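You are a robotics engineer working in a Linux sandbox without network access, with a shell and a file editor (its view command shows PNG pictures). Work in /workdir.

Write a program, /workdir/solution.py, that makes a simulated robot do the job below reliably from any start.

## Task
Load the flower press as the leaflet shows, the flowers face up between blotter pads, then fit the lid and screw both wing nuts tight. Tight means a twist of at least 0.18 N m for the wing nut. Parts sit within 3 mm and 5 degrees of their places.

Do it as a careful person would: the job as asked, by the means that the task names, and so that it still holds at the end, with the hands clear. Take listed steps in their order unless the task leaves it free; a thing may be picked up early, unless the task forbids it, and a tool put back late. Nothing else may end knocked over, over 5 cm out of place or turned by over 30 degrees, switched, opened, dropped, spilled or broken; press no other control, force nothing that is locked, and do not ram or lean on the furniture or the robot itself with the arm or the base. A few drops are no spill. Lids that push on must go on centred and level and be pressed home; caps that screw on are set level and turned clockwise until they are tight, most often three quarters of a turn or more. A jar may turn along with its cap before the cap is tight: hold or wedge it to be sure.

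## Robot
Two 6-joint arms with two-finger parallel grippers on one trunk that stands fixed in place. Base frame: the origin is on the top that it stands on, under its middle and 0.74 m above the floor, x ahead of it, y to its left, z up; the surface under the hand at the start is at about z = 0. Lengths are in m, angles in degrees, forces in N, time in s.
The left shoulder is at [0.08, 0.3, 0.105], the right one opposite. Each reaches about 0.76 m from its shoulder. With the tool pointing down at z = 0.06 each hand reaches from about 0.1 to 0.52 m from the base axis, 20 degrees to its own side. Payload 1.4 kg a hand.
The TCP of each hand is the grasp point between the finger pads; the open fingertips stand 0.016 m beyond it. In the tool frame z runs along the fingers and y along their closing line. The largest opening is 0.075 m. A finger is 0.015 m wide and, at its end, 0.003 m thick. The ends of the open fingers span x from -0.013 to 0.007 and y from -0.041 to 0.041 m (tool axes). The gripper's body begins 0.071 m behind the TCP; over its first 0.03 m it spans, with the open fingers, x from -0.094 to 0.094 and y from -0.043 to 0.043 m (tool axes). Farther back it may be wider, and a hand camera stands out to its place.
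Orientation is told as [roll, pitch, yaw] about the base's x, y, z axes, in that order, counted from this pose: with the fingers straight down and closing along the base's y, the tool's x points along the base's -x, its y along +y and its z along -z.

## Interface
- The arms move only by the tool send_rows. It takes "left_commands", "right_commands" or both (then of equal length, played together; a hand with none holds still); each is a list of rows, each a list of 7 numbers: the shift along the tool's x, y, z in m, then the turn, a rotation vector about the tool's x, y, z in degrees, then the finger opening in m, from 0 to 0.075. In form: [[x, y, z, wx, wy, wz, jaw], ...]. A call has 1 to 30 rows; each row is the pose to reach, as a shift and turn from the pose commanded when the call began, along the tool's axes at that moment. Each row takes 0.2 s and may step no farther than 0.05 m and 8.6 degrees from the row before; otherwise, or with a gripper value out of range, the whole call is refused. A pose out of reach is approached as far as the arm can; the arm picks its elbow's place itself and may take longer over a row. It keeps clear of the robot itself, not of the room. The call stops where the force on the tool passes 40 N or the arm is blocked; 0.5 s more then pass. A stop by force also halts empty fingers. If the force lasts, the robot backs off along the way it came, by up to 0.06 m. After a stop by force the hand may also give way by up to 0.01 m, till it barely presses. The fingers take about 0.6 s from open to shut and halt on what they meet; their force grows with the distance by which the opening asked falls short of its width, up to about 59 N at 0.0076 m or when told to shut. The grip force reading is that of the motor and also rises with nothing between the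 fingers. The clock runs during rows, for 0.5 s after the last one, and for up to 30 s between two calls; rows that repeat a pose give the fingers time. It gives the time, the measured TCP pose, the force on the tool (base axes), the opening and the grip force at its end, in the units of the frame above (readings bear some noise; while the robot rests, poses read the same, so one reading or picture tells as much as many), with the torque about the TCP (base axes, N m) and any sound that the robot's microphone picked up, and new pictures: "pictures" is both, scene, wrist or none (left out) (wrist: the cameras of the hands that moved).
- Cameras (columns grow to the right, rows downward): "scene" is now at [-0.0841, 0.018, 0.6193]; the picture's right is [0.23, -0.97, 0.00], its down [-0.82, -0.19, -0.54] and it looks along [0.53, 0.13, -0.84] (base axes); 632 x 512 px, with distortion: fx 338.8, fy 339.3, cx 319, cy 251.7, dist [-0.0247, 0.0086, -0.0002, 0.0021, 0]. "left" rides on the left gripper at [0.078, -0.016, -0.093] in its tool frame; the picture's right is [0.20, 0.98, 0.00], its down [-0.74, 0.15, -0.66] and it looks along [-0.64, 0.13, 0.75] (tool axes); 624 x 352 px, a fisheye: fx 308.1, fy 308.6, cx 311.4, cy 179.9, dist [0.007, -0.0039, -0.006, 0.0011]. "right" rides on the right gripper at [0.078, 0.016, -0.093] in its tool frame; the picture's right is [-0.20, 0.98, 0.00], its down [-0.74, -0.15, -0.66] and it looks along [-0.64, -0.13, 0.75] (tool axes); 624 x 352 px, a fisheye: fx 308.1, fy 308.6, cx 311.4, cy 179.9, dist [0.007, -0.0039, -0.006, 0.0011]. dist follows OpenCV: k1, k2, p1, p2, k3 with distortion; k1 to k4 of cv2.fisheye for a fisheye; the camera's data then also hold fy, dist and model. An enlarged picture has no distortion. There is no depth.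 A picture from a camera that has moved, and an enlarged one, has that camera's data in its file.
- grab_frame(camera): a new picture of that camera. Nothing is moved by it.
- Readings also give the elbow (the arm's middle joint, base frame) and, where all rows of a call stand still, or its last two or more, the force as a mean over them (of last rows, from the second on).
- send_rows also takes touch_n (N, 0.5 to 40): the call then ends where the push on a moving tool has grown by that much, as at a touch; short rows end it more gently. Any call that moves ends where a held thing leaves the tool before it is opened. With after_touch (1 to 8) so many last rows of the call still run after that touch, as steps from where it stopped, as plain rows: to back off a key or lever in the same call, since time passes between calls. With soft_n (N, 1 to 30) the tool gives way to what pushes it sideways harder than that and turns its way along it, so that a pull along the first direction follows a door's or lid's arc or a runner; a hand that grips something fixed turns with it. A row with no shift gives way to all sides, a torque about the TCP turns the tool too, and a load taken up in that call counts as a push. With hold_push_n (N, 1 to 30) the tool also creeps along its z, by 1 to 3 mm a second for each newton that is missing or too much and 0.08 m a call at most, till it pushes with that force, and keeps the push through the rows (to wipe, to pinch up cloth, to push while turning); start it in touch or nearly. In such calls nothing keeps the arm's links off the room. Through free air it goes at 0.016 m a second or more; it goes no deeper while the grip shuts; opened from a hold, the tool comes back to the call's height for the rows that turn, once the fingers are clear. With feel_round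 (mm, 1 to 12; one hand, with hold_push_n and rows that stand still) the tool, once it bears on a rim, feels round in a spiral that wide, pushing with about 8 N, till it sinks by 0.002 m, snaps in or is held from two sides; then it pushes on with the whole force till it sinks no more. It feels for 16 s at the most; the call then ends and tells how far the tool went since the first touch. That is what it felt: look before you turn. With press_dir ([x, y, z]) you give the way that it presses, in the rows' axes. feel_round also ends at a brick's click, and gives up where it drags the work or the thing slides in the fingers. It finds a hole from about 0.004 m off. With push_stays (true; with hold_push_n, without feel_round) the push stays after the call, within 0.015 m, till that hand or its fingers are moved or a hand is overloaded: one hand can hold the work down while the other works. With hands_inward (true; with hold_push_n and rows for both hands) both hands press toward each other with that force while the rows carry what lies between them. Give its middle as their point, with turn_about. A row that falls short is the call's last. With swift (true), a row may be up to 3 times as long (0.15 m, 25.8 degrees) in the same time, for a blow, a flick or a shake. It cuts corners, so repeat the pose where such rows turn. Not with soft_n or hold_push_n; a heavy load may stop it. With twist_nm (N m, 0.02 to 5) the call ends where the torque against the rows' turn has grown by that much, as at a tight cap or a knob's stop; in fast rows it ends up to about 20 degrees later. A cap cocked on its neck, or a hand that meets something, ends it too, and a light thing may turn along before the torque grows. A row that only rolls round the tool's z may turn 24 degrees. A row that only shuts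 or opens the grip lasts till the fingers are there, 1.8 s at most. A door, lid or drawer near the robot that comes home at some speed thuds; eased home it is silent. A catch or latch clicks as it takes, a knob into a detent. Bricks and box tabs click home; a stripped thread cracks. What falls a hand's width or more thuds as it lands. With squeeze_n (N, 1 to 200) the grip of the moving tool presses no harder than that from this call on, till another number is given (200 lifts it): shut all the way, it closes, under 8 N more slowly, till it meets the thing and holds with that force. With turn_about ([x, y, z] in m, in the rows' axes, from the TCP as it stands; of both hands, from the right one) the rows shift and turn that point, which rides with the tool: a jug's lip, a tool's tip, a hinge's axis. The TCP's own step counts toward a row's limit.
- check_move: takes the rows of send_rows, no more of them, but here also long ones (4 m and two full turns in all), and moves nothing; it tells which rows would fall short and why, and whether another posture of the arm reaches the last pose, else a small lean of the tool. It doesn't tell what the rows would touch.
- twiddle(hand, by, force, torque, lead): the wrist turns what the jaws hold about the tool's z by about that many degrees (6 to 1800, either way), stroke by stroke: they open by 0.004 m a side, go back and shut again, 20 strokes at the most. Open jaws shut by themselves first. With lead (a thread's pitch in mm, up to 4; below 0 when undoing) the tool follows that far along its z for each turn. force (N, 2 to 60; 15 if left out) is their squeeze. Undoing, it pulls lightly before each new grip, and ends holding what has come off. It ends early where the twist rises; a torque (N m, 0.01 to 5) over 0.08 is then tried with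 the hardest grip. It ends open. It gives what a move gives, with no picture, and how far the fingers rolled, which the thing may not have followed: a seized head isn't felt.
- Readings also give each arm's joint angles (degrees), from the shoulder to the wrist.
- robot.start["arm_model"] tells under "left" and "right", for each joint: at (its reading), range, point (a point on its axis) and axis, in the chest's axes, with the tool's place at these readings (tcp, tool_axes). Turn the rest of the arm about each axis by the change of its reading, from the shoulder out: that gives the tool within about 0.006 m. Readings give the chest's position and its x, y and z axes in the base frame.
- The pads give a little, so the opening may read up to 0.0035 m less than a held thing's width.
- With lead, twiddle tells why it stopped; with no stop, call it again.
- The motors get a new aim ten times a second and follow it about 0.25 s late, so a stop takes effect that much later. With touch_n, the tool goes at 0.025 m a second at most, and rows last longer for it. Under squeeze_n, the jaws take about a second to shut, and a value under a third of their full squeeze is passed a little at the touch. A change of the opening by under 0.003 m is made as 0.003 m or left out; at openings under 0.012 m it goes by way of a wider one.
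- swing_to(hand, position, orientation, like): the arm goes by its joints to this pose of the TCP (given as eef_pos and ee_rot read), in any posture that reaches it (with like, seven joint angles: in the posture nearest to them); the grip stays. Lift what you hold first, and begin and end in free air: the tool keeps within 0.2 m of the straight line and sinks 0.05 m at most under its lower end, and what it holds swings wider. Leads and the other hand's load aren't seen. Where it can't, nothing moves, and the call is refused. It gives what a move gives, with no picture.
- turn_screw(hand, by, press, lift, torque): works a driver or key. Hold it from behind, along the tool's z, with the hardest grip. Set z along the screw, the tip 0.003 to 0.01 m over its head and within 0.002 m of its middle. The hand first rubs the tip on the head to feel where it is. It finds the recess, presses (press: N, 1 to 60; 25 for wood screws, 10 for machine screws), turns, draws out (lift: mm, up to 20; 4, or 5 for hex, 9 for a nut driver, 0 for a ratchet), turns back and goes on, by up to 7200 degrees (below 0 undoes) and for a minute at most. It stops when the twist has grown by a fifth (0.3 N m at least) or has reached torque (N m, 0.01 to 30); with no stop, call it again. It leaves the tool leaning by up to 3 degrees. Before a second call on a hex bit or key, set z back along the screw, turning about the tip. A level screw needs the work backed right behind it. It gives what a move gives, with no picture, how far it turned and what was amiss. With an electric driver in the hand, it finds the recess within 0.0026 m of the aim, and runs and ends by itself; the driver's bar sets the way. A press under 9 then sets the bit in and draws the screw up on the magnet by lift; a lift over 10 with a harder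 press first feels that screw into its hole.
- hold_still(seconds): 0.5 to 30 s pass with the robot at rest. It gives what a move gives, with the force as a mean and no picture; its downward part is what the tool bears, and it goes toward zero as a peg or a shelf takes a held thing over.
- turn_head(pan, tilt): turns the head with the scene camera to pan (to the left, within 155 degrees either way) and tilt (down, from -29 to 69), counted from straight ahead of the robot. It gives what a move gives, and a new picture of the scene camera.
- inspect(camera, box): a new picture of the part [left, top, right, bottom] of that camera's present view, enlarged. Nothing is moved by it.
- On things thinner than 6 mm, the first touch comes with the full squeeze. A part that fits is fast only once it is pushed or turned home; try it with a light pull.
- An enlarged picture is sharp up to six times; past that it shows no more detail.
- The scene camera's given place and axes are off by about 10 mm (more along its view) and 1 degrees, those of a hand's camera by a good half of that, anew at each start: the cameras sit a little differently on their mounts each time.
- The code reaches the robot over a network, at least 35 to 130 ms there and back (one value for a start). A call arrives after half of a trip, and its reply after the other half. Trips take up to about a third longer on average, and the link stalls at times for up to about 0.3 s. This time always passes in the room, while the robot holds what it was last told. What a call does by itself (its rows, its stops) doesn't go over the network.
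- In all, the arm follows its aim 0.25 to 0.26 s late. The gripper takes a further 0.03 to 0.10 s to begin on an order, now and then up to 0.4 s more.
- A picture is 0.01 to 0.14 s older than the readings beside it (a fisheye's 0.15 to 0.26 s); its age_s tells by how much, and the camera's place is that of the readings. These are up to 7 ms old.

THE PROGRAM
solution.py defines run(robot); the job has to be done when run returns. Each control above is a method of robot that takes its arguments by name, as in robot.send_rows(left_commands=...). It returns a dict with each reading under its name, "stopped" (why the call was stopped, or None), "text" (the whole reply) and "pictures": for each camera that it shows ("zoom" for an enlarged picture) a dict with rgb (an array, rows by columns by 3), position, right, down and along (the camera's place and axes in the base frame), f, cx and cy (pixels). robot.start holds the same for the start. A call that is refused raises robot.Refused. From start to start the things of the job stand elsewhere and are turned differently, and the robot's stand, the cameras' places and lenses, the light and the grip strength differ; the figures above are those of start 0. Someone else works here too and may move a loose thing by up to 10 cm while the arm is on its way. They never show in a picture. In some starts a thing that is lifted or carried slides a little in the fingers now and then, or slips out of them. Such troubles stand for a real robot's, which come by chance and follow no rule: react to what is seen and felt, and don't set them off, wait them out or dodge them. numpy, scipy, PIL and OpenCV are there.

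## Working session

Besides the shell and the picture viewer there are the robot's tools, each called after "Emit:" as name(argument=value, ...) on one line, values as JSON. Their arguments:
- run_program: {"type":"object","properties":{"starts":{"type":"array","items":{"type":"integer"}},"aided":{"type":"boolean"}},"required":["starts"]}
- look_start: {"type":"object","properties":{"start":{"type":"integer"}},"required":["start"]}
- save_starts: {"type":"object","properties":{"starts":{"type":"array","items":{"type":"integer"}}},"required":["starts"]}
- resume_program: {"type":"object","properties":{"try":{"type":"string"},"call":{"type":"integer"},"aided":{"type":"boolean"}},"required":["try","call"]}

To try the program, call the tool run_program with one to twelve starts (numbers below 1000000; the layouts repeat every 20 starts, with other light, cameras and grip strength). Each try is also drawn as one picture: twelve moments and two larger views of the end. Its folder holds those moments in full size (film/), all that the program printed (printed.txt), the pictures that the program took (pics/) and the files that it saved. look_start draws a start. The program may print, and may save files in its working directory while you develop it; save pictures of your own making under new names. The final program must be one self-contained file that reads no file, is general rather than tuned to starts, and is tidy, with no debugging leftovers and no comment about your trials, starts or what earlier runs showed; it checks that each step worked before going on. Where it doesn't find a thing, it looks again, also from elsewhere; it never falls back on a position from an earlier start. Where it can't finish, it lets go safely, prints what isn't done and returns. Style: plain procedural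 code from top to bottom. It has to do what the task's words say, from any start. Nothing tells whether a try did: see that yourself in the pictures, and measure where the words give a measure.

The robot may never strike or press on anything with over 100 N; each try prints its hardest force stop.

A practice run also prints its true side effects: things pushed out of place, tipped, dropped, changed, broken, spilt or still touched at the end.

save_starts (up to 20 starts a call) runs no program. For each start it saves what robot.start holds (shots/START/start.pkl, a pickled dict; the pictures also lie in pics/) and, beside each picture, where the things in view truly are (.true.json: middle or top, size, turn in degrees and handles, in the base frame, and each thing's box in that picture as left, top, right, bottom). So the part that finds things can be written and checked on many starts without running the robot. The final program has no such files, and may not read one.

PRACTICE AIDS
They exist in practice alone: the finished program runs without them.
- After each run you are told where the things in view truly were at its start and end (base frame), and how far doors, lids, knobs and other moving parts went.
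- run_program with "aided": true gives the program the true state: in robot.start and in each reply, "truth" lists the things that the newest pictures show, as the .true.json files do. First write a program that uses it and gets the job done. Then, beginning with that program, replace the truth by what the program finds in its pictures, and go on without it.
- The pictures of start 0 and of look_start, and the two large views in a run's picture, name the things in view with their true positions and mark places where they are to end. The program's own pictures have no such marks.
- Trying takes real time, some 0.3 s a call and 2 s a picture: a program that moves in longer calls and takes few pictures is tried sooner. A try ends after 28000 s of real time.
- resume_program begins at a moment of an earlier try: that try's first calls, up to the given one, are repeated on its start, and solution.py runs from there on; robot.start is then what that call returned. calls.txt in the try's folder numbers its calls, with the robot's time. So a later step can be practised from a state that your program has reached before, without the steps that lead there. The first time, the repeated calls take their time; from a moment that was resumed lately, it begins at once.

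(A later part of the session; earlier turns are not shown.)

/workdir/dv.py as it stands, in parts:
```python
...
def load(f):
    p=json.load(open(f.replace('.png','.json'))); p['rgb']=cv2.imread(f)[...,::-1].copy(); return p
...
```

```bash
cd /workdir && grep -v "glide\|  miss" runs/028_start0/dbg.txt | cut -c1-170 | grep -v "^\[[0-9]* [0-9]*s\] nut " | head -150
```

```text
[377 2639s] SCREW 1 False
[379 2642s] press 1.00 59 [-0.62 -0.25  0.4  -0.1   0.01 -0.05]
[384 2650s] grip left cost 0.2 lean 12
[386 2653s] width 0.0137
[388 2660s] bolt 1.00 29 [-0.5  -0.05  0.  ]
[395 2675s] sunk [-0.4   0.9  -4.41] aim [ 0. -0.  0.] [4.3, -2.7, 4.3]
[396 2676s]    seen 0.98 [-0.39  1.1  -4.55]
[397 2699s] turned True 170 z 91.4 0.0137 [0.1, 0.5, -0.4] [0.09, 0.03, 0.02] [328.31  37.61  94.32]
[404 2712s] width 0.0137
[405 2737s] turned True 181 z 91.0 0.0137 [-0.3, 0.6, -0.6] [-0.05, -0.09, 0.04] [326.    37.61  94.25]
[410 2747s] width 0.0137
[411 2768s] turned True 181 z 90.5 0.0137 [-1.8, 1.4, -0.2] [0.1, 0.09, 0.05] [324.65  38.64  94.81]
[416 2778s] width 0.0137
[417 2803s] turned True 179 z 90.0 0.0137 [-0.4, -0.6, -0.3] [-0.01, -0.09, 0.07] [324.73  37.17  93.26]
[424 2816s] width 0.0137
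[425 2840s] turned True 180 z 89.5 0.0137 [-0.6, -0.4, -0.3] [0.1, 0.12, 0.03] [324.92  37.81  92.27]
[432 2852s] width 0.0137
[433 2875s] turned True 180 z 89.0 0.0137 [-3.8, 2.7, -0.7] [0.1, -0.04, 0.06] [326.37  38.98  92.53]
[435 2880s] CHECKPOINT nut_1_0_435
[435 2880s] SCREW -1 True
[437 2883s] press 1.00 60 [-2.48  1.31  0.31 -0.07  0.02 -1.57]
[442 2890s] grip left cost 0.0 lean 12
[448 2897s] width 0.0137
[451 2908s] bolt 1.00 29 [ 0.21 -0.36  0.  ]
[459 2933s] sunk [ 0.59 -0.38 -3.02] aim [0. 0. 0.] [4.5, -1.8, 5.5]
[460 2934s]    seen 0.97 [ 0.38 -0.2  -3.06]
[461 2959s] turned True 180 z 92.9 0.0137 [-1.3, 0.1, -2.1] [0.09, 0.04, -0.03] [330.79 203.67  95.27]
[468 2970s] width 0.0137
[469 2994s] turned True 179 z 92.4 0.0137 [-1.3, -0.7, -0.8] [0.07, -0.05, 0.01] [330.54 204.53  95.5 ]
[476 3007s] width 0.0137
[478 3032s] turned True 180 z 91.9 0.0137 [0.5, -0.7, 0.3] [0.05, 0.01, 0.06] [329.73 204.05  96.29]
[483 3042s] width 0.0137
[484 3065s] turned True 180 z 91.4 0.0137 [0.7, -0.2, -1.2] [0.04, -0.01, 0.04] [328.88 204.53  95.54]
[489 3075s] width 0.0137
[490 3099s] turned True 180 z 90.9 0.0137 [0.7, 0.7, 0.5] [0.12, 0.07, 0.04] [328.02 204.34  94.16]
[495 3108s] width 0.0137
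[496 3129s] turned True 180 z 90.4 0.0137 [0.5, 0.6, 0.2] [0.07, -0.04, 0.08] [329.58 202.8   93.76]
[503 3142s] width 0.0137
[504 3164s] turned True 180 z 89.9 0.0137 [-1.0, 0.4, 0.9] [0.09, -0.05, 0.01] [328.78 204.95  93.09]
[509 3174s] width 0.0137
[510 3199s] turned True 180 z 89.4 0.0137 [-0.1, -0.2, -0.5] [0.04, 0.03, -0.01] [328.33 203.6   92.92]
[517 3211s] width 0.0137
[518 3232s] turned True 180 z 88.9 0.0137 [1.0, 0.4, 0.5] [0.08, 0.07, 0.04] [329.89 204.75  92.9 ]
[523 3243s] width 0.0137
[524 3266s] turned True 180 z 88.4 0.0137 [0.4, 0.5, -1.0] [0.08, 0.0, 0.09] [329.96 203.23  92.89]
[531 3278s] width 0.0137
[534 3309s] turned True 180 z 87.9 0.0137 [0.0, -1.3, 0.9] [0.07, 0.04, 0.02] [331.62 205.91  91.76]
[541 3321s] width 0.0137
[544 3346s] turned True 180 z 87.4 0.0137 [-4.0, 0.6, 0.5] [0.1, 0.07, 0.02] [330.83 204.44  89.9 ]
[551 3358s] width 0.0137
[554 3387s] turned True 180 z 86.9 0.0137 [-3.2, 1.5, 1.0] [0.07, -0.03, 0.06] [330.09 204.93  89.99]
[561 3400s] width 0.0137
[564 3434s] turned True 181 z 86.4 0.0137 [-1.9, -0.3, 0.3] [0.09, 0.01, 0.03] [330.48 204.01  89.81]
[571 3447s] width 0.0137
[574 3482s] turned True 180 z 85.9 0.0137 [-3.0, 0.1, 0.6] [0.1, 0.07, 0.04] [330.68 204.95  89.88]
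[579 3492s] width 0.0137
[582 3531s] turned True 180 z 85.4 0.0137 [-1.7, 0.6, 0.6] [0.04, -0.11, 0.01] [330.8  203.22  90.6 ]
[589 3547s] width 0.0137
[592 3590s] turned True 180 z 84.9 0.0137 [-2.1, 0.0, -0.1] [0.04, 0.02, 0.0] [329.76 203.96  89.83]
[597 3605s] width 0.0137
[599 3637s] !! call 599 send_rows stopped in row 17 (left hand): the torque grew by the amount asked; the commanded pose is now the measured one []
[599 3637s] turned False 180 z 84.4 0.0129 [0.1, 0.4, 2.4] [0.0, 0.02, -0.09] [328.63 204.26  89.95]
[606 3653s] width 0.0137
[608 3663s]    push 3.5 yaw 17.8 0.0137 [-1.1, -0.1, 11.2] [0.02, -0.05, 0.28] [329.92 204.48  89.08]
[609 3667s]    push 4.0 yaw 16.4 0.0137 [-2.5, 0.0, 9.0] [0.04, -0.03, 0.26] [330.05 204.8   88.96]
[610 3671s]    push 4.5 yaw 14.1 0.0137 [0.8, -1.4, 11.5] [-0.02, 0.04, 0.21] [330.11 204.79  88.95]
[611 3676s]    push 5.0 yaw 11.2 0.0137 [-0.2, -1.1, 11.5] [0.08, -0.03, 0.18] [330.19 204.71  88.84]
[612 3681s]    push 5.5 yaw 7.5 0.0133 [0.8, -1.3, 11.0] [0.03, -0.04, 0.11] [330.23 204.73  88.74]
[613 3686s]    push 5.5 yaw 3.3 0.0129 [2.4, -1.7, 11.9] [0.04, -0.01, 0.03] [330.42 204.65  88.53]
[614 3691s]    push 5.5 yaw -0.1 0.0129 [1.1, -1.3, 12.3] [0.08, 0.02, 0.13] [330.47 204.67  88.41]
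[615 3697s]    push 5.5 yaw -2.9 0.0129 [1.0, -0.8, 11.7] [0.09, -0.02, 0.27] [330.3  204.61  88.4 ]
[616 3703s]    push 5.5 yaw -4.4 0.0129 [-0.3, -1.4, 10.9] [-0.01, 0.0, 0.51] [330.1  204.6   88.39]
[619 3713s] CHECKPOINT nut_-1_1_619
[619 3713s] SCREW 1 True
[621 3717s] press 0.98 58 [-0.58 -0.38  0.32 -0.07  0.   -0.45]
[627 3731s] width 0.0137
[628 3738s] !! call 628 send_rows stopped in row 4 (left hand): the torque grew by the amount asked; the commanded pose is now the measured one []
[628 3738s] turned False 179 z 88.5 0.0137 [0.5, 1.3, -0.9] [-0.08, 0.0, -0.1] [322.89  39.52  93.22]
[633 3751s] width 0.0137
[635 3760s]    push 3.5 yaw 25.5 0.0137 [-0.2, -1.7, 11.9] [0.07, -0.04, 0.17] [324.14  40.49  92.14]
[636 3766s]    push 4.0 yaw 23.1 0.0137 [-0.2, -1.0, 13.3] [0.04, -0.05, 0.13] [324.51  40.81  92.13]
[637 3771s]    push 4.5 yaw 20.1 0.0137 [1.8, -1.7, 12.5] [0.02, -0.06, 0.1] [324.69  40.89  92.13]
[638 3776s]    push 5.0 yaw 16.8 0.0137 [1.1, -0.9, 12.9] [-0.01, -0.05, 0.09] [324.37  40.34  92.21]
[639 3781s]    push 5.5 yaw 12.7 0.0137 [2.6, -3.0, 15.6] [0.04, -0.05, 0.15] [324.26  40.06  92.2 ]
[640 3786s]    push 5.5 yaw 8.8 0.0137 [3.4, -3.9, 14.3] [0.05, -0.03, 0.12] [324.12  39.96  92.19]
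[641 3791s]    push 5.5 yaw 4.7 0.0137 [3.5, -2.8, 14.0] [0.12, -0.04, 0.13] [324.08  39.64  91.98]
[642 3796s]    push 5.5 yaw 0.9 0.0137 [4.1, -3.9, 15.0] [0.11, -0.03, 0.11] [324.13  39.45  91.97]
[643 3801s]    push 5.5 yaw -3.0 0.0137 [4.4, -3.5, 14.9] [0.1, -0.01, 0.13] [324.06  39.34  91.96]
[644 3806s]    push 5.5 yaw -6.9 0.0137 [3.5, -3.4, 14.9] [0.15, 0.0, 0.11] [323.97  39.22  91.94]
[645 3811s]    push 5.5 yaw -10.8 0.0137 [2.2, -3.4, 15.3] [0.14, -0.06, 0.13] [323.98  39.08  91.94]
[646 3816s]    push 5.5 yaw -14.5 0.0137 [2.5, -4.3, 15.0] [0.15, -0.03, 0.13] [323.86  38.98  91.92]
[647 3821s]    push 5.5 yaw -18.2 0.0137 [3.5, -2.6, 15.8] [0.14, -0.04, 0.14] [323.85  38.86  91.91]
[648 3826s]    push 5.5 yaw -21.9 0.0137 [3.2, -3.9, 16.1] [0.14, -0.04, 0.13] [323.81  38.54  91.8 ]
[649 3831s]    push 5.5 yaw -25.5 0.0137 [3.2, -3.4, 14.7] [0.11, -0.03, 0.15] [323.71  38.39  91.84]
[650 3836s]    push 5.5 yaw -29.1 0.0137 [2.6, -3.3, 15.1] [0.13, -0.04, 0.15] [323.65  38.39  91.82]
[651 3841s]    push 5.5 yaw -32.8 0.0137 [3.4, -3.6, 15.7] [0.16, -0.06, 0.11] [323.59  38.26  91.83]
[652 3846s]    push 5.5 yaw -36.5 0.0137 [3.4, -3.3, 15.3] [0.15, -0.1, 0.14] [323.5   38.16  91.8 ]
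[653 3851s]    push 5.5 yaw -40.0 0.0137 [2.2, -3.5, 16.5] [0.13, -0.03, 0.14] [323.32  38.26  92.  ]
[654 3856s]    push 5.5 yaw -43.7 0.0137 [1.9, -2.3, 14.7] [0.08, -0.04, 0.13] [323.21  38.25  92.  ]
[659 3874s] width 0.0327
[660 3883s] !! call 660 send_rows stopped in row 4 (left hand): the torque grew by the amount asked; the commanded pose is now the measured one []
[660 3883s] turned False 181 z 88.2 0.0327 [0.0, 0.7, 0.0] [-0.02, 0.02, -0.14] [322.93  40.94  93.25]
[667 3897s] width 0.0327
[669 3907s]    push 3.5 yaw 28.6 0.0327 [0.5, -0.7, 12.7] [0.05, -0.08, 0.14] [321.2   40.57  90.9 ]
[670 3912s]    push 4.0 yaw 26.4 0.0327 [0.6, -0.9, 12.7] [0.01, -0.16, 0.12] [321.3   40.75  90.78]
[671 3917s]    push 4.5 yaw 23.6 0.0327 [0.2, 0.3, 12.1] [-0.16, -0.16, 0.13] [321.73  41.    90.77]
[672 3922s]    push 5.0 yaw 20.1 0.0327 [2.6, -2.3, 15.2] [-0.11, -0.18, 0.13] [321.64  40.95  90.77]
[673 3927s]    push 5.5 yaw 16.2 0.0327 [2.4, -3.2, 15.0] [-0.09, -0.13, 0.14] [321.62  40.79  90.65]
[674 3931s]    push 5.5 yaw 12.0 0.0327 [1.2, -2.4, 15.2] [-0.09, -0.1, 0.08] [321.76  40.84  90.64]
[675 3936s]    push 5.5 yaw 8.1 0.0327 [1.4, -2.0, 15.3] [-0.03, -0.13, 0.15] [321.62  40.84  90.63]
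[676 3940s]    push 5.5 yaw 4.2 0.0327 [2.7, -3.8, 14.9] [0.07, -0.11, 0.18] [321.64  40.82  90.61]
[677 3945s]    push 5.5 yaw 0.4 0.0327 [3.0, -3.9, 15.3] [0.07, -0.09, 0.14] [321.59  40.82  90.61]
[678 3949s]    push 5.5 yaw -3.3 0.0327 [2.8, -4.0, 15.2] [0.14, -0.07, 0.08] [321.32  40.91  90.8 ]
[679 3954s]    push 5.5 yaw -7.1 0.0327 [3.2, -4.4, 16.5] [0.24, -0.06, 0.18] [321.4   41.06  90.74]
[680 3958s]    push 5.5 yaw -10.8 0.0327 [2.1, -4.1, 14.7] [0.12, -0.09, 0.1] [321.3   40.97  90.72]
[681 3962s]    push 5.5 yaw -14.4 0.0327 [3.0, -3.7, 15.3] [0.14, -0.1, 0.16] [321.4   40.67  90.51]
[682 3967s]    push 5.5 yaw -18.1 0.0327 [2.8, -3.2, 14.9] [0.15, -0.11, 0.11] [321.37  40.66  90.59]
[683 3971s]    push 5.5 yaw -21.9 0.0327 [1.9, -4.3, 15.0] [0.13, -0.08, 0.15] [321.35  40.65  90.58]
[684 3975s]    push 5.5 yaw -25.7 0.0327 [2.2, -3.9, 14.8] [0.16, -0.11, 0.11] [321.45  40.77  90.63]
[685 3979s]    push 5.5 yaw -29.2 0.0327 [3.3, -3.2, 15.2] [0.11, -0.1, 0.12] [321.31  40.79  90.61]
[686 3983s]    push 5.5 yaw -32.5 0.0327 [2.5, -3.2, 14.6] [0.07, -0.09, 0.11] [321.26  40.79  90.61]
[687 3987s]    push 5.5 yaw -36.1 0.0327 [3.4, -3.2, 14.1] [0.1, -0.08, 0.1] [321.29  40.8   90.6 ]
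[688 3991s]    push 5.5 yaw -39.6 0.0327 [2.8, -3.7, 15.7] [0.11, -0.07, 0.13] [321.21  40.69  90.5 ]
[693 4008s] width 0.0137
[696 4056s] turned True 185 z 88.0 0.0137 [-1.7, 2.5, -0.5] [-0.03, -0.02, 0.06] [322.42  39.83  91.78]
[701 4088s] width 0.0137
[704 4132s] turned True 180 z 87.5 0.0129 [-5.0, 5.4, -0.1] [-0.04, -0.04, 0.12] [322.72  39.2   90.5 ]
[711 4151s] width 0.0327
[713 4183s] turned True 111 z 87.0 0.0327 [-2.1, 2.9, -0.1] [-0.17, -0.1, 0.04] [322.73  39.67  90.26]
[718 4198s] width 0.0327
[721 4253s] turned True 182 z 86.7 0.0327 [-1.9, 0.7, 0.2] [0.11, 0.1, 0.01] [324.46  39.54  89.09]
[726 4268s] width 0.0327
[729 4318s] turned True 181 z 86.2 0.0327 [-3.2, 4.3, 0.0] [-0.24, -0.11, 0.06] [323.48  38.55  89.76]
[734 4332s] width 0.0327
[736 4357s] !! call 736 send_rows stopped in row 13 (left hand): the torque grew by the amount asked; the commanded pose is now the measured one []
[736 4357s] turned False 181 z 85.7 0.0327 [-1.0, 1.5, 0.6] [-0.3, -0.03, -0.21] [324.76  39.04  88.75]
[741 4367s] width 0.0327
[743 4379s]    push 3.5 yaw -10.3 0.0327 [0.0, 0.7, 10.7] [0.17, -0.05, 0.19] [325.43  39.74  88.73]
[744 4386s]    push 4.0 yaw -12.2 0.0327 [0.0, -0.8, 10.3] [0.21, -0.09, 0.19] [325.33  39.74  88.71]
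[745 4392s]    push 4.5 yaw -14.6 0.0327 [-0.5, -0.8, 11.3] [0.29, -0.08, 0.19] [325.34  39.7   88.71]
[746 4400s]    push 5.0 yaw -17.4 0.0327 [-1.3, 0.8, 9.9] [0.21, -0.05, 0.23] [325.28  39.62  88.69]
[747 4409s]    push 5.5 yaw -20.6 0.0327 [-1.8, -0.5, 10.3] [0.27, -0.11, 0.23] [325.16  39.54  88.68]
[748 4416s]    push 5.5 yaw -23.8 0.0327 [-0.1, -2.7, 12.5] [0.24, -0.08, 0.2] [325.02  39.35  88.57]
[749 4423s]    push 5.5 yaw -27.0 0.0327 [0.5, -2.1, 12.9] [0.22, -0.12, 0.19] [324.87  39.27  88.55]
[750 4430s]    push 5.5 yaw -30.4 0.0327 [-0.5, 0.0, 11.4] [0.1, -0.08, 0.18] [324.63  39.38  88.85]
[751 4437s]    push 5.5 yaw -33.7 0.0327 [-0.2, -0.8, 11.6] [0.15, -0.11, 0.21] [324.46  39.28  88.74]
[752 4443s]    push 5.5 yaw -37.2 0.0327 [0.0, -1.0, 12.7] [0.11, -0.03, 0.12] [324.41  39.17  88.72]
[753 4449s]    push 5.5 yaw -40.7 0.0327 [-1.2, -0.5, 12.8] [0.1, -0.09, 0.17] [324.29  39.19  88.72]
[754 4455s]    push 5.5 yaw -44.3 0.0327 [1.5, -1.1, 13.8] [0.11, -0.11, 0.13] [324.4   39.09  88.51]
[755 4460s]    push 5.5 yaw -47.8 0.0327 [-1.2, -0.5, 13.0] [0.02, -0.11, 0.14] [324.23  38.86  88.51]
```

```bash
cd /workdir && cat src/45_small.py; cat src/40_edges.py | sed -n 1,150p
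```

```text
# ---------------------------------------------------------------- flowers and nuts in pictures

def ring(radius, z, count=48):
    angle = np.arange(count) * 2 * np.pi / count
    return np.c_[radius * np.cos(angle), radius * np.sin(angle), np.full(count, z)]


def flower_cloud(rings=FLOWER_RINGS):
    """A flower's petals, or its upturned back, as a convex cloud of points from the middle of its underside."""
    return np.vstack([ring(radius, z) for radius, z in rings])


def nut_parts():
    """A nut's hub and wings as convex clouds of points, from the middle of its underside."""
    corners = np.array(WING)
    outline = np.vstack([np.linspace(a, b, 4, endpoint=False) for a, b in zip(corners, np.roll(corners, -1, 0))])
    wings = [np.array([(side * x, y, z) for x, z in outline for y in (-WING_HALF, WING_HALF)]) for side in (-1, 1)]
    return [np.vstack([ring(HUB_R, 0), ring(HUB_R, HUB_H)])] + wings


def signed_distance(mask):
    """Pixels from the mask's edge, below zero inside."""
    mask = mask.astype(np.uint8)
    inside, outside = (cv2.distanceTransform(m, cv2.DIST_L2, cv2.DIST_MASK_PRECISE) for m in (mask, 1 - mask))
    return cv2.GaussianBlur(np.where(mask, 0.5 - inside, outside - 0.5).astype(np.float32), (0, 0), 1)


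def grown(mask, pixels):
    """The mask grown by a round margin; shrunk if that is below zero."""
    if pixels < 0:
        return ~grown(~mask, -pixels)
    return cv2.distanceTransform((~mask).astype(np.uint8), cv2.DIST_L2, cv2.DIST_MASK_PRECISE) <= pixels


def pixels_per_mm(view, place):
    return 0.001 * view.lens["f"] / np.linalg.norm(place - view.T[:3, 3])


def covered(view, parts, T):
    """The pixels that a shape covers."""
    mask = np.zeros(view.clear.shape, np.uint8)
    for part in parts:
        hull = cv2.convexHull((project(view, apply(T, part)) * 16).astype(np.int32))
        cv2.fillConvexPoly(mask, hull, 1, shift=4)
    return mask > 0


def silhouette(view, parts, T):
    """The points of a shape that lie on its outline and are in plain view."""
    pixels = [project(view, apply(T, part)) for part in parts]
    hulls = [cv2.convexHull(p.astype(np.float32)) for p in pixels]
    points, pixels = np.vstack(parts), np.vstack(pixels)
    depth = np.max([[cv2.pointPolygonTest(hull, (float(u), float(v)), True) for u, v in pixels] for hull in hulls], 0)
    return points[(depth < 0.05) & (sample(view.clear, pixels[:, None])[:, 0] > 0.99)]


def fit_outline(view, mask, parts, T, spread, anchor=None):
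    """Fits a shape's pose to a mask; an anchor is a point of the shape and the pixel where it shows."""
    per_mm = pixels_per_mm(view, T[:3, 3])
    distance, spread, x = signed_distance(mask) / per_mm, np.asarray(spread, float), np.zeros(6)

    def beyond(x, points):
        pixels = project(view, apply(nudged(T, x * spread), points))
        return map_coordinates(distance, pixels.T[::-1], order=1, mode="nearest")

    def misses(x, points, scale):
        miss = beyond(x, points) / scale
        extra = [] if anchor is None else (project(view, apply(nudged(T, x * spread), anchor[0])) - anchor[1]) / per_mm
        return np.r_[0.7 * miss / (1 + miss ** 2) ** 0.4, 4 * np.array(extra), x]

    for scale in (2.0, 1.0, 0.5, 0.35):
        points = silhouette(view, parts, nudged(T, x * spread))
        if len(points) < 10:
            return Bag(T=T, cover=0.0, snug=0.0)
        x = least_squares(misses, x, args=(points, scale), method="lm", xtol=1e-3).x
    shape = covered(view, parts, nudged(T, x * spread)) & (view.clear > 0)
    return Bag(T=nudged(T, x * spread), cover=(shape & mask).sum() / max(1, shape.sum()),
               snug=np.mean(np.abs(beyond(x, points)) < 0.8))


def patch_near(view, kind, place, radius, low, high):
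    """The patch of a colour that lies in an upright cylinder, without threads and specks."""
    region = covered(view, [np.vstack([ring(radius, low), ring(radius, high)])], pose(p=place))
    mask = (likeness(view, kind) > 0.5) & region & (view.clear > 0)
    if kind in LAYERS:
        mask |= (likeness(view, "green") > 0.5) & region & (view.clear > 0)
    thread = 0.35 * pixels_per_mm(view, place)
    mask = grown(grown(mask, -thread), thread) & mask
    count, labels = cv2.connectedComponents(mask.astype(np.uint8))
    core = covered(view, [ring(0.55 * radius, (low + high) / 2)], pose(p=place))
    inner = np.bincount(labels[core & mask], minlength=count)
    return (inner > 0.1 * inner.max())[labels]


def filled(mask):
    """The mask without its holes."""
    contours = cv2.findContours(mask.astype(np.uint8), cv2.RETR_EXTERNAL, cv2.CHAIN_APPROX_SIMPLE)[0]
    return cv2.drawContours(np.zeros(mask.shape, np.uint8), contours, -1, 1, -1) > 0


def find_heart(view, colour, T, squash, mask):
    """The pixel at the middle of a flower's heart, a smooth disc of another hue; None if it does not show."""
    per_mm, middle = pixels_per_mm(view, T[:3, 3]), project(view, apply(T, HEART_Z * UP))
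    half = int(9 * per_mm)
    light = np.log(cv2.GaussianBlur(view.light, (0, 0), max(0.8, 0.2 * per_mm)))
    rough = np.minimum(np.hypot(*np.gradient(light)) * per_mm, 0.3)
    hue = view.red - 0.3 * view.yellow if colour == "yellow" else 0.3 * view.yellow

    def disc(scale):
        kernel = np.zeros((2 * half + 1,) * 2, np.uint8)
        outline = project(view, apply(T, ring(scale * HEART_R, HEART_Z) @ squash)) - middle + half
        return cv2.fillConvexPoly(kernel, (16 * outline).astype(np.int32), 1, shift=4).astype(np.float32)

    def mean(image, kernel):
        return cv2.filter2D(image * view.clear, -1, kernel) / (cv2.filter2D(view.clear, -1, kernel) + 1)

    inner, rim, outer = disc(0.8), disc(1.2) - disc(0.9), disc(1.5) - disc(1.05)
    score = mean(rough, rim) - 2 * mean(rough, inner) + mean(hue, disc(1.0)) - mean(hue, outer)
    score *= covered(view, [ring(0.011, HEART_Z)], T) & grown(mask, -4 * per_mm)
    shown = cv2.filter2D(view.clear, -1, disc(1.0) / disc(1.0).sum())
    row, column = np.unravel_index((score * (shown > 0.3)).argmax(), score.shape)
    return np.array([column, row], float) if score[row, column] > 0.07 and shown[row, column] > 0.85 else None


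def fit_flower(view, colour, T, spread, squash=np.eye(3)):
    """Fits a flower by the tips of its petals and by its heart, or by its green back if it lies face down."""
    per_mm = pixels_per_mm(view, T[:3, 3])
    mask = patch_near(view, colour, T[:3, 3], FLOWER_R + 0.008, -0.004, 0.009)
    if mask.sum() < 150 * per_mm ** 2:
        return Bag(T=T, cover=0.0, snug=0.0, face_down=False, anchored=False)
    back = filled(grown(grown(mask & (likeness(view, "green") > 0.5), -per_mm), per_mm))
    if back.sum() > 100 * per_mm ** 2:
        middle = ground_point(view, np.argwhere(back).mean(0)[::-1], T[2, 3] + FLOWER_H) - FLOWER_H * UP
        fit = fit_outline(view, back, [flower_cloud(BACK_RINGS) @ squash], pose(T[:3, :3], middle), spread)
        return Bag(**vars(fit), face_down=True, anchored=False)
    mask = filled(grown(grown(mask, 8 * per_mm), -8 * per_mm))
    heart = find_heart(view, colour, T, squash, mask)
    fit = fit_outline(view, mask, [flower_cloud() @ squash], T, spread, None if heart is None else (HEART_Z * UP, heart))
    return Bag(**vars(fit), face_down=False, anchored=heart is not None)


def guess_nut(view, mask, floors, tilts):
    """The pose, on one of these floors and with one of these tilts, in which a nut best fills the mask."""
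    parts, pixel, guesses = nut_parts(), np.argwhere(mask).mean(0)[::-1], []
    for tipped in tilts:
        for yaw in np.arange(0, 360 if tipped else 180, 10) * DEG:
            R = spin(yaw * UP) @ spin([tipped, 0, 0])
            middle, lowest = R @ (0.007 * UP), (np.vstack(parts) @ R.T)[:, 2].min()
            guesses += [pose(R, ground_point(view, pixel, z - lowest + middle[2]) - middle) for z in floors]
    return min(guesses, key=lambda T: (covered(view, parts, T) & (view.clear > 0) ^ mask).sum())


def fit_nut(view, T, spread, floors=None, tilts=(0,)):
    """Fits a wing nut near a pose. With floors given, only its rough place is taken as known."""
    mask = filled(patch_near(view, "brass", T[:3, 3], 0.026, -0.008, 0.02))
    if floors and mask.any():
        T = guess_nut(view, mask, floors, tilts)
    return fit_outline(view, mask, nut_parts(), T, spread)


def ground_point(view, pixel, z):
    """The point at this height that shows at a pixel of an enlarged picture."""
    lens = view.lens
    ray = view.T[:3, :3] @ ((pixel[0] - lens["cx"]) / lens["f"], (pixel[1] - lens["cy"]) / lens["f"], 1)
    return view.T[:3, 3] + ray * (z - view.T[2, 3]) / ray[2]


def spots(view, kind, centre, half, z, radius, least):
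    """Places where a round patch of a colour and size stands out, the plainest first."""
    cell = 0.002
    grid = ground_grid(centre, half[0] + 0.04, half[1] + 0.04, z, cell)
    pixels = project(view, grid)
    image = likeness(view, kind)
    if kind in LAYERS:
        image = np.maximum(image, filled(image > 0.5).astype(np.float32))
    evidence = sample(image * view.clear, pixels)
    if kind == "brass":
        evidence[grown(cv2.blur(evidence, (31, 31)) > 0.7, 22)] = 0
    reach_ = np.linalg.norm(ground_grid((0, 0), 0.036, 0.036, 0, cell), axis=-1)
    inside, around = reach_ < radius, (reach_ > radius + 0.005) & (reach_ < radius + 0.012)
    score = cv2.filter2D(evidence, -1, (inside / inside.sum() - 1.2 * around / around.sum()).astype(np.float32))
    score[(np.abs(grid[..., :2] - centre[:2]) > half).any(-1)] = 0
    places = []
    while score.max() > least:
        at = np.unravel_index(score.argmax(), score.shape)
        places.append(Bag(p=grid[at], score=float(score[at])))
        score[np.linalg.norm(grid - grid[at], axis=-1) < 0.03] = 0
    return places


# ---------------------------------------------------------------- fitting known shapes to pictures

# An edge point holds: place, direction along the edge, direction across it, rounding and its look.
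PALE_ENDS, DARK_LINE, RED_ENDS, LIGHT_ENDS = range(4)
SEARCH = (14, 10, 6, 4, 2.5, 2)
WIDE_SEARCH = (24, 16, 10, 6, 4, 2.5, 2)


def straight(a, b, across, look, step=0.005, rounding=0.0):
    a, b = np.array(a, float), np.array(b, float)
    count = max(2, round(np.linalg.norm(b - a) / step))
    return np.array([[*a + (b - a) * (k + 0.5) / count, *unit(b - a), *across, rounding, look]
                     for k in range(count)])


def oval(centre, rx, ry, count, look, inward=False, yaw=0.0):
    angle = (np.arange(count) + 0.5) * 2 * np.pi / count
    cos, sin, zero = np.cos(angle), np.sin(angle), np.zeros(count)
    R = spin(yaw * UP).T
    return np.c_[np.c_[rx * cos, ry * sin, zero] @ R + centre, unit(np.c_[-rx * sin, ry * cos, zero]) @ R,
                 unit(np.c_[ry * cos, rx * sin, zero]) @ R * (-1 if inward else 1), zero, zero + look]


def placed(T, edges):
    R = T[:3, :3].T
    return np.c_[apply(T, edges[:, :3]), edges[:, 3:6] @ R, edges[:, 6:9] @ R, edges[:, 9:]]


def slab_edges(kind, camera, bolts_from=0.0, holes=True):
    """The edges of a slab, from the middle of its top, as a camera at this place sees them."""
    length, width, thick = SLAB[kind]
    inset, bevel = (0.0002, 0.0) if kind == "pad" else (0.0016, 0.0015)
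    parts = []
    for out, far, along, half in (((1, 0, 0), length, (0, 1, 0), width), ((0, 1, 0), width, (1, 0, 0), length)):
        for sign in (-1, 1):
            out_, along_ = sign * np.array(out, float), (half - 0.005) * np.array(along, float)
            near = kind != "pad" and camera @ out_ > far
            middle = (far - inset) * out_ - (thick - bevel if near else bevel) * UP
            parts.append(straight(middle - along_, middle + along_, out_, PALE_ENDS if kind == "pad" else RED_ENDS,
                                  0.006 if half > 0.05 else 0.003, bevel))
    if kind == "pad":
        parts += [oval((k * SPOT_PITCH, 0, 0), SPOT_R, SPOT_R, 28, DARK_LINE) for k in (-1, 0, 1)]
    if kind != "base" and holes:
        parts += [oval((k * BOLT_X, 0, -0.7 * bevel), HOLE_R, HOLE_R, 10, LIGHT_ENDS, True) for k in (-1, 1)]
    if kind == "lid":
        for x, size in ((-0.04, 0.008), (0.0, 0.012), (0.04, 0.008)):
            for yaw in np.arange(8) * 45 * DEG:
                centre = (x + size * np.cos(yaw), size * np.sin(yaw), 0)
                parts.append(oval(centre, 0.5 * size, 0.24 * size, 4, LIGHT_ENDS, True, yaw))
    if kind == "base":
        for x in (-BOLT_X, BOLT_X):
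            across = unit(np.cross(UP, camera - (x, 0, 0)))
            top = BOLT_TOP - RESTING_TOP["base"] - 0.002
            parts += [straight((x, 0, min(bolts_from + 0.003, top - 0.005)), (x, 0, top), side * across,
                               RED_ENDS, 0.005, -0.9 * BOLT_R) for side in (-1, 1)]
    return np.vstack(parts)


def outline_points(view, edges):
    """Where edges lie as seen from the camera: a rounded edge shows at its silhouette."""
    side = unit(np.cross(edges[:, 3:6], edges[:, :3] - view.T[:3, 3]))
    side *= np.sign((side * edges[:, 6:9]).sum(1))[:, None]
    return edges[:, :3] + edges[:, 9:10] * side, side


def find_edges(view, edges, search):
    """For each edge point, the pixel nearby at which the picture shows such an edge."""
    points, side = outline_points(view, edges)
    pixel = project(view, points)
    along = unit(project(view, points + 1e-4 * edges[:, 3:6]) - pixel)
    normal = along[:, ::-1] * [-1, 1]
    normal *= np.sign(((project(view, points + 1e-4 * side) - pixel) * normal).sum(1))[:, None]
    offsets = np.arange(-search - 4, search + 4.1, 0.5)
    grid = (pixel[:, None, None] + offsets[None, :, None, None] * normal[:, None, None]
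            + np.array([-1.2, 0, 1.2])[None, None, :, None] * along[:, None, None])
    look = edges[:, 10].astype(int)
    profile = np.choose(look[:, None], [sample(channel, grid, 1.0).mean(2)
                                        for channel in (view.rgb[..., 2], view.light, view.red, view.light)])
    brightness = np.where(look[:, None] == RED_ENDS, 1.0, gaussian_filter1d(profile, 4, axis=1))
    response = np.where(look[:, None] == DARK_LINE, gaussian_filter1d(profile, 2.0, axis=1, order=2, truncate=6),
                        -gaussian_filter1d(profile, 2.0, axis=1, order=1))
    strength = response / brightness / np.array([0.015, 0.002, 0.008, 0.015])[look][:, None]
    peak = (response > np.roll(response, 1, 1)) & (response >= np.roll(response, -1, 1)) & (np.abs(offsets) <= search)
    score = np.where(peak & (strength > 1), np.minimum(strength, 3 + 0.1 * strength), 0)
    score *= np.exp(-0.5 * (offsets / search) ** 2)
    rows, best = np.arange(len(edges)), score.argmax(1).clip(1, len(offsets) - 2)
    before, top, after = (response[rows, best + k] for k in (-1, 0, 1))
    shift = offsets[best] + 0.25 * np.clip((before - after) / np.minimum(before - 2 * top + after, -1e-9), -1, 1)
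    found = pixel + shift[:, None] * normal
    visible = sample(view.clear, pixel[:, None])[:, 0] > 0.99
    usable = visible & (score[rows, best] > 0) & (sample(view.clear, found[:, None])[:, 0] > 0.99)
    return points, found, normal, usable, visible


def fit_shape(view, T, edges, spread, searches):
    """Fits a shape's pose to the picture. Spread is how far the first guess may be off, as a twist."""
    guess, prior = T, np.diag(1 / np.asarray(spread, float) ** 2)
    for search in searches:
        points, found, normal, usable, visible = find_edges(view, placed(T, edges), search)
        if usable.sum() < 12:
            return Bag(T=guess, share=0.0, count=0, information=prior * 0)
        local = apply(inverse(T), points[usable])
        found, normal, scale = found[usable], normal[usable], max(0.5, search / 4)
        for _ in range(4):
            points = apply(T, local)
            pixel = project(view, points)
            miss = ((found - pixel) * normal).sum(1)
            slope = np.stack([((project(view, points + 1e-5 * axis) - pixel) * normal).sum(1) / 1e-5
                              for axis in np.eye(3)], 1)
            J = np.c_[slope, np.cross(points - T[:3, 3], slope)]
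            weight = 1 / (1 + (miss / scale) ** 2) / (2 * scale) ** 2
            information = J.T @ (weight[:, None] * J)
            T = nudged(T, np.linalg.solve(information + prior, J.T @ (weight * miss) + prior @ gap(guess, T)))
    count = int((np.abs(miss) < 1.0).sum())
    return Bag(T=T, share=count / visible.sum(), count=count, information=information)


def fit_slab(view, kind, T, spread, searches=SEARCH, **options):
    edges = slab_edges(kind, apply(inverse(T), view.T[:3, 3]), **options)
    return fit_shape(view, T, edges, spread, searches)


def slab_candidates(view, kind, centre, half_x, half_y, z, count, yaws=np.arange(0, 180, 4) * DEG):
    """The poses at which a slab's colour and size fit the picture best."""
    cell = 0.003
    length, width, thick = SLAB[kind]
    grid = ground_grid(centre, half_x + 0.12, half_y + 0.12, z - (0 if kind == "pad" else thick / 2), cell)
    pixels = project(view, grid)
    evidence = (2 * sample(likeness(view, kind), pixels) - 1) * sample(view.clear, pixels)
    offsets = ground_grid((0, 0), 0.126, 0.126, 0, cell)
    scores = []
    for yaw in yaws:
        local = np.abs(offsets @ spin(yaw * UP))
        beyond = np.maximum(local[..., 0] - length, local[..., 1] - width - (0 if kind == "pad" else 0.004))
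        inside, rim, ring = beyond < 0, (beyond < 0) & (beyond > -0.01), (beyond > 0) & (beyond < 0.01)
        kernel = 0.25 * inside / inside.sum() + 0.25 * rim / rim.sum() - 0.5 * ring / ring.sum()
        scores.append(cv2.filter2D(evidence, -1, kernel.astype(np.float32), borderType=cv2.BORDER_CONSTANT))
    best, turn = np.max(scores, 0), np.argmax(scores, 0)
    best[(np.abs(grid[..., :2] - centre[:2]) > (half_x, half_y)).any(-1)] = -1
    poses = []
    while len(poses) < count and best.max() > 0.15:
        at = np.unravel_index(best.argmax(), best.shape)
        poses.append(level(*grid[at][:2], z, yaws[turn[at]]))
        best[np.linalg.norm(grid - grid[at], axis=-1) < 0.045] = -1
    return poses
```

```bash
cd /workdir && ls runs/028_start0 | head -30; cat runs/028_start0/printed.txt | tail -20; grep -v "glide\|  miss" runs/028_start0/dbg.txt | cut -c1-170 | grep -v "^\[[0-9]* [0-9]*s\] nut " | tail -n +150 | head -70
```

```text
calls.txt
ck_nut_-1_1_619.pkl
ck_nut_-1_1_824.pkl
ck_nut_1_0_435.pkl
ck_nut_1_1_790.pkl
dbg.txt
film
film.png
lags.pkl
log.pkl
pics
printed.txt
solution.py
views
[755 4460s]    push 5.5 yaw -47.8 0.0327 [-1.2, -0.5, 13.0] [0.02, -0.11, 0.14] [324.23  38.86  88.51]
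[756 4466s]    push 5.5 yaw -51.4 0.0327 [-0.3, 0.4, 12.5] [0.01, -0.17, 0.17] [324.38  38.68  88.41]
[757 4472s]    push 5.5 yaw -54.9 0.0327 [-0.2, -1.1, 14.1] [0.0, -0.16, 0.11] [324.27  38.8   88.41]
[758 4478s]    push 5.5 yaw -58.6 0.0327 [-0.2, -1.9, 13.6] [-0.04, -0.18, 0.15] [324.88  38.27  88.63]
[759 4483s]    push 5.5 yaw -62.1 0.0327 [1.6, -1.2, 13.5] [-0.01, -0.18, 0.11] [324.85  37.68  88.65]
[760 4488s]    push 5.5 yaw -65.6 0.0327 [0.6, -1.4, 13.8] [-0.04, -0.1, 0.15] [324.9   37.52  88.64]
[761 4494s]    push 5.5 yaw -69.0 0.0327 [1.0, -1.3, 14.4] [-0.11, -0.08, 0.16] [324.75  37.46  88.64]
[762 4499s]    push 5.5 yaw -72.3 0.0327 [-0.7, -0.1, 13.6] [-0.07, -0.1, 0.15] [324.79  37.51  88.65]
[769 4516s] width 0.0137
[771 4525s] !! call 771 send_rows stopped in row 3 (left hand): the torque grew by the amount asked; the commanded pose is now the measured one []
[771 4525s] turned False 152 z 85.3 0.0137 [0.4, 0.9, 1.6] [-0.11, -0.02, -0.32] [325.85  41.05  88.84]
[776 4535s] width 0.0137
[778 4547s]    push 3.5 yaw 12.3 0.0137 [-0.7, 0.1, 12.7] [-0.04, -0.03, 0.19] [324.26  40.43  89.42]
[779 4553s]    push 4.0 yaw 10.1 0.0137 [0.4, -1.5, 11.7] [0.07, -0.03, 0.23] [324.47  40.7   89.3 ]
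[780 4560s]    push 4.5 yaw 7.5 0.0137 [-0.4, -0.5, 10.6] [0.01, -0.04, 0.16] [324.68  40.96  89.1 ]
[781 4566s]    push 5.0 yaw 4.1 0.0133 [3.0, -2.7, 13.0] [0.0, -0.05, 0.15] [324.59  40.53  89.08]
[782 4572s]    push 5.5 yaw -0.2 0.0133 [3.0, -2.4, 14.4] [0.03, -0.06, 0.04] [324.82  40.69  88.87]
[783 4578s]    push 5.5 yaw -4.6 0.0129 [2.5, -3.0, 14.8] [0.06, -0.02, 0.07] [324.7   40.39  88.56]
[784 4585s]    push 5.5 yaw -8.4 0.0129 [2.4, -4.0, 14.3] [0.17, -0.07, 0.14] [324.71  40.47  88.55]
[785 4591s]    push 5.5 yaw -11.9 0.0129 [2.6, -4.2, 14.6] [0.11, -0.05, 0.15] [324.65  40.62  88.43]
[786 4596s]    push 5.5 yaw -15.2 0.0129 [3.1, -4.2, 13.6] [0.04, -0.04, 0.28] [324.65  40.53  88.43]
[787 4602s]    push 5.5 yaw -16.8 0.0129 [2.5, -4.8, 14.9] [-0.05, -0.02, 0.5] [324.33  40.44  88.42]
[790 4611s] CHECKPOINT nut_1_1_790
[790 4611s] SCREW -1 True
[792 4613s] press 0.00 0 [0. 0. 0. 0. 0. 0.]
[792 4613s] press 0.00 0 [0. 0. 0. 0. 0. 0.]
[798 4619s] press 0.91 53 [ 6.13 -0.08 -0.14 -0.    0.02  1.55]
[806 4631s] width 0.0137
[808 4641s]    push 3.5 yaw 4.9 0.0137 [1.8, -0.8, 12.2] [0.02, 0.0, 0.18] [408.44 183.85  88.25]
[809 4648s]    push 4.0 yaw 2.9 0.0137 [-0.5, 0.2, 12.1] [-0.05, -0.01, 0.19] [408.44 183.83  88.04]
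[810 4654s]    push 4.5 yaw 0.2 0.0137 [2.0, -0.7, 11.0] [0.03, 0.02, 0.15] [408.42 183.98  87.83]
[811 4660s]    push 5.0 yaw -2.8 0.0137 [2.1, -0.3, 12.9] [-0.03, -0.03, 0.12] [408.33 183.75  87.52]
[812 4667s]    push 5.5 yaw -6.8 0.0133 [0.4, -0.5, 10.2] [0.04, -0.01, 0.07] [408.38 183.8   87.21]
[813 4674s]    push 5.5 yaw -11.0 0.0129 [2.1, -0.9, 11.6] [0.11, 0.05, -0.01] [408.3  183.67  86.99]
[814 4681s]    push 5.5 yaw -14.5 0.0129 [2.5, -0.9, 13.6] [0.06, -0.01, 0.13] [407.87 183.56  86.88]
[815 4689s]    push 5.5 yaw -17.7 0.0129 [1.5, -1.6, 11.4] [0.04, -0.09, 0.17] [407.9  183.63  86.88]
[816 4697s]    push 5.5 yaw -20.8 0.0129 [-0.6, -1.1, 10.8] [0.02, -0.09, 0.24] [407.9  183.63  86.78]
[817 4705s]    push 5.5 yaw -23.7 0.0129 [0.1, -0.5, 11.2] [-0.01, -0.12, 0.23] [408.15 183.73  86.68]
[818 4712s]    push 5.5 yaw -26.7 0.0129 [0.7, -1.3, 12.2] [0.06, -0.16, 0.23] [408.52 183.75  86.68]
[819 4719s]    push 5.5 yaw -29.3 0.0129 [0.0, 0.2, 11.0] [-0.05, -0.03, 0.21] [408.9  183.44  86.69]
[820 4725s]    push 5.5 yaw -32.1 0.0129 [-0.3, -0.4, 10.5] [0.03, -0.09, 0.32] [409.77 183.09  86.8 ]
[821 4733s]    push 5.5 yaw -33.1 0.0129 [-0.3, -0.3, 10.2] [-0.05, -0.15, 0.53] [409.8  182.98  86.81]
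[824 4744s] CHECKPOINT nut_-1_1_824
[826 4748s] press 0.93 55 [-0.56  0.79  0.32 -0.07  0.09 -0.22]
[826 4748s] end nut 0.98 0.92 [ -0.6   -1.54 -10.53]
[826 4748s] end nut 0.99 1.00 [ -0.29  -0.23 -11.57]
[826 4748s] end lid 0.95 [-0.99  1.06  0.57 -0.36  0.11  0.32]
[827 4752s] end cpu 15.841692453
```

```bash
cd /workdir && ls shots/0 shots/0/pics; python3 -c "
import json,glob
f=sorted(glob.glob('shots/0/**/*scene*.true.json',recursive=True))[0]
d=json.load(open(f))
for t in (d if isinstance(d,list) else d.items()): print(str(t)[:260])
" | head -30; sed -n '377p;435p;619p;621p;790p;798p;821p;826p;827p' runs/028_start0/calls.txt | cut -c1-120; tail -3 runs/028_start0/calls.txt | cut -c1-120
```

```text
shots/0:
pics
start.pkl

shots/0/pics:
000_left.json
000_left.png
000_left.true.json
000_right.json
000_right.png
000_right.true.json
000_scene.json
000_scene.png
000_scene.true.json
('time_s', 0.0)
('things', [{'name': 'press base', 'centre': [0.327, 0.12, 0.052], 'size': [0.21, 0.08, 0.088], 'yaw': -90.0, 'tilt': 0, 'foot_top_z': [0.008, 0.096], 'box': [263, 198, 364, 255]}, {'name': 'blotter pad', 'centre': [0.191, 0.36, 0.019], 'size': [0.2, 0.056, 0.
377 954.0 s inspect
435 1132.5 s send_rows
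619 1661.4 s send_rows
621 1666.4 s inspect
790 1997.2 s send_rows
798 2005.8 s inspect
821 2043.1 s send_rows
826 2052.7 s inspect
827 2059.1 s send_rows
825 2052.5 s send_rows
826 2052.7 s inspect
827 2059.1 s send_rows
```

```bash
cd /workdir && cat tmp/ny.py; python3 tmp/ny.py 2>&1 | tail -12; python3 -c "
import pickle,sys; sys.path.insert(0,'/workdir')
from devrun import *
for f in ['016_start0','016_start4','016_start6']:
    n,st=pickle.load(open('runs/%s/ck_lid.pkl'%f,'rb')); print(f,st['top'],st['stack'])
print(st['left'].limits/DEG)
import json
d=json.load(open('shots/0/pics/000_scene.true.json'))
for t in d['things']: print(t['name'],t['centre'],t['yaw'],t['tilt'])
" | head -40
```

```text
import sys; sys.path.insert(0,"/workdir")
from devrun import *
core.dbg=lambda *a:None
for c,zs in ((621,(0.089,0.0846)),(798,(0.0855,0.0846)),(826,(0.0855,0.0846))):
    g=sorted(glob.glob('runs/028_start0/views/%04d_*press.pkl'%c))[0]
    v,kw=getview(g); P=kw['T']
    lid=fit_slab(v,'lid',raised(P,kw['stack']),LOOSE,WIDE_SEARCH,holes=False)
    out=[c,'lid %.2f yaw %.1f'%(lid.share,heading(lid.T)/DEG),'ends',mm(apply(lid.T,[(BOLT_X,0,0),(-BOLT_X,0,0)])[:,2])]
    for side,z in zip((1,-1),zs):
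        p=apply(lid.T,(side*BOLT_X,0,0)); f=fit_nut(v,level(p[0],p[1],z,0),THREADED,floors=[z])
        out+=['| %d c%.2f s%.2f rel %.1f'%(side,f.cover,f.snug,wrap(heading(f.T)-heading(lid.T),np.pi)/DEG%180)]
    print(*out)
621 lid 0.95 yaw -92.3 ends [89.11 85.06] | 1 c0.97 s0.99 rel 133.9 | -1 c0.98 s0.94 rel 111.8
798 lid 0.90 yaw -120.6 ends [86.85 85.8 ] | 1 c0.97 s1.00 rel 123.7 | -1 c0.99 s1.00 rel 127.1
826 lid 0.93 yaw -120.4 ends [87.12 86.01] | 1 c0.98 s0.94 rel 128.3 | -1 c0.98 s1.00 rel 111.9
016_start0 0.08702537947069607 0.063
016_start4 0.08688254570630144 0.063
016_start6 0.08719790124705826 0.063
[[-148.  173.]
 [ -88.  118.]
 [   2.  175.]
 [ -88.   88.]
 [   2.  178.]
 [-118.  118.]]
press base [0.327, 0.12, 0.052] -90.0 0
blotter pad [0.191, 0.36, 0.019] -90.0 0
yellow chrysanthemum head [0.218, -0.026, 0.013] 138.0 0
yellow chrysanthemum head [0.493, -0.238, 0.008] -89.0 17
yellow chrysanthemum head [0.149, 0.006, 0.011] -134.0 28
blotter pad [0.275, 0.36, 0.019] -90.0 0
purple aster head [0.377, -0.24, 0.009] 158.0 20
purple aster head [0.335, -0.025, 0.013] -74.0 0
purple aster head [0.478, -0.151, 0.013] -167.0 0
blotter pad [0.359, 0.36, 0.019] -90.0 0
pink daisy head [0.385, -0.174, 0.013] -83.0 0
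pink daisy head [0.322, -0.117, 0.013] 149.0 0
pink daisy head [0.418, -0.074, 0.013] 89.0 0
blotter pad [0.443, 0.36, 0.019] -90.0 0
press lid [0.439, 0.12, 0.014] -90.0 0
wing nut [0.219, 0.153, 0.017] -133.0 0
```

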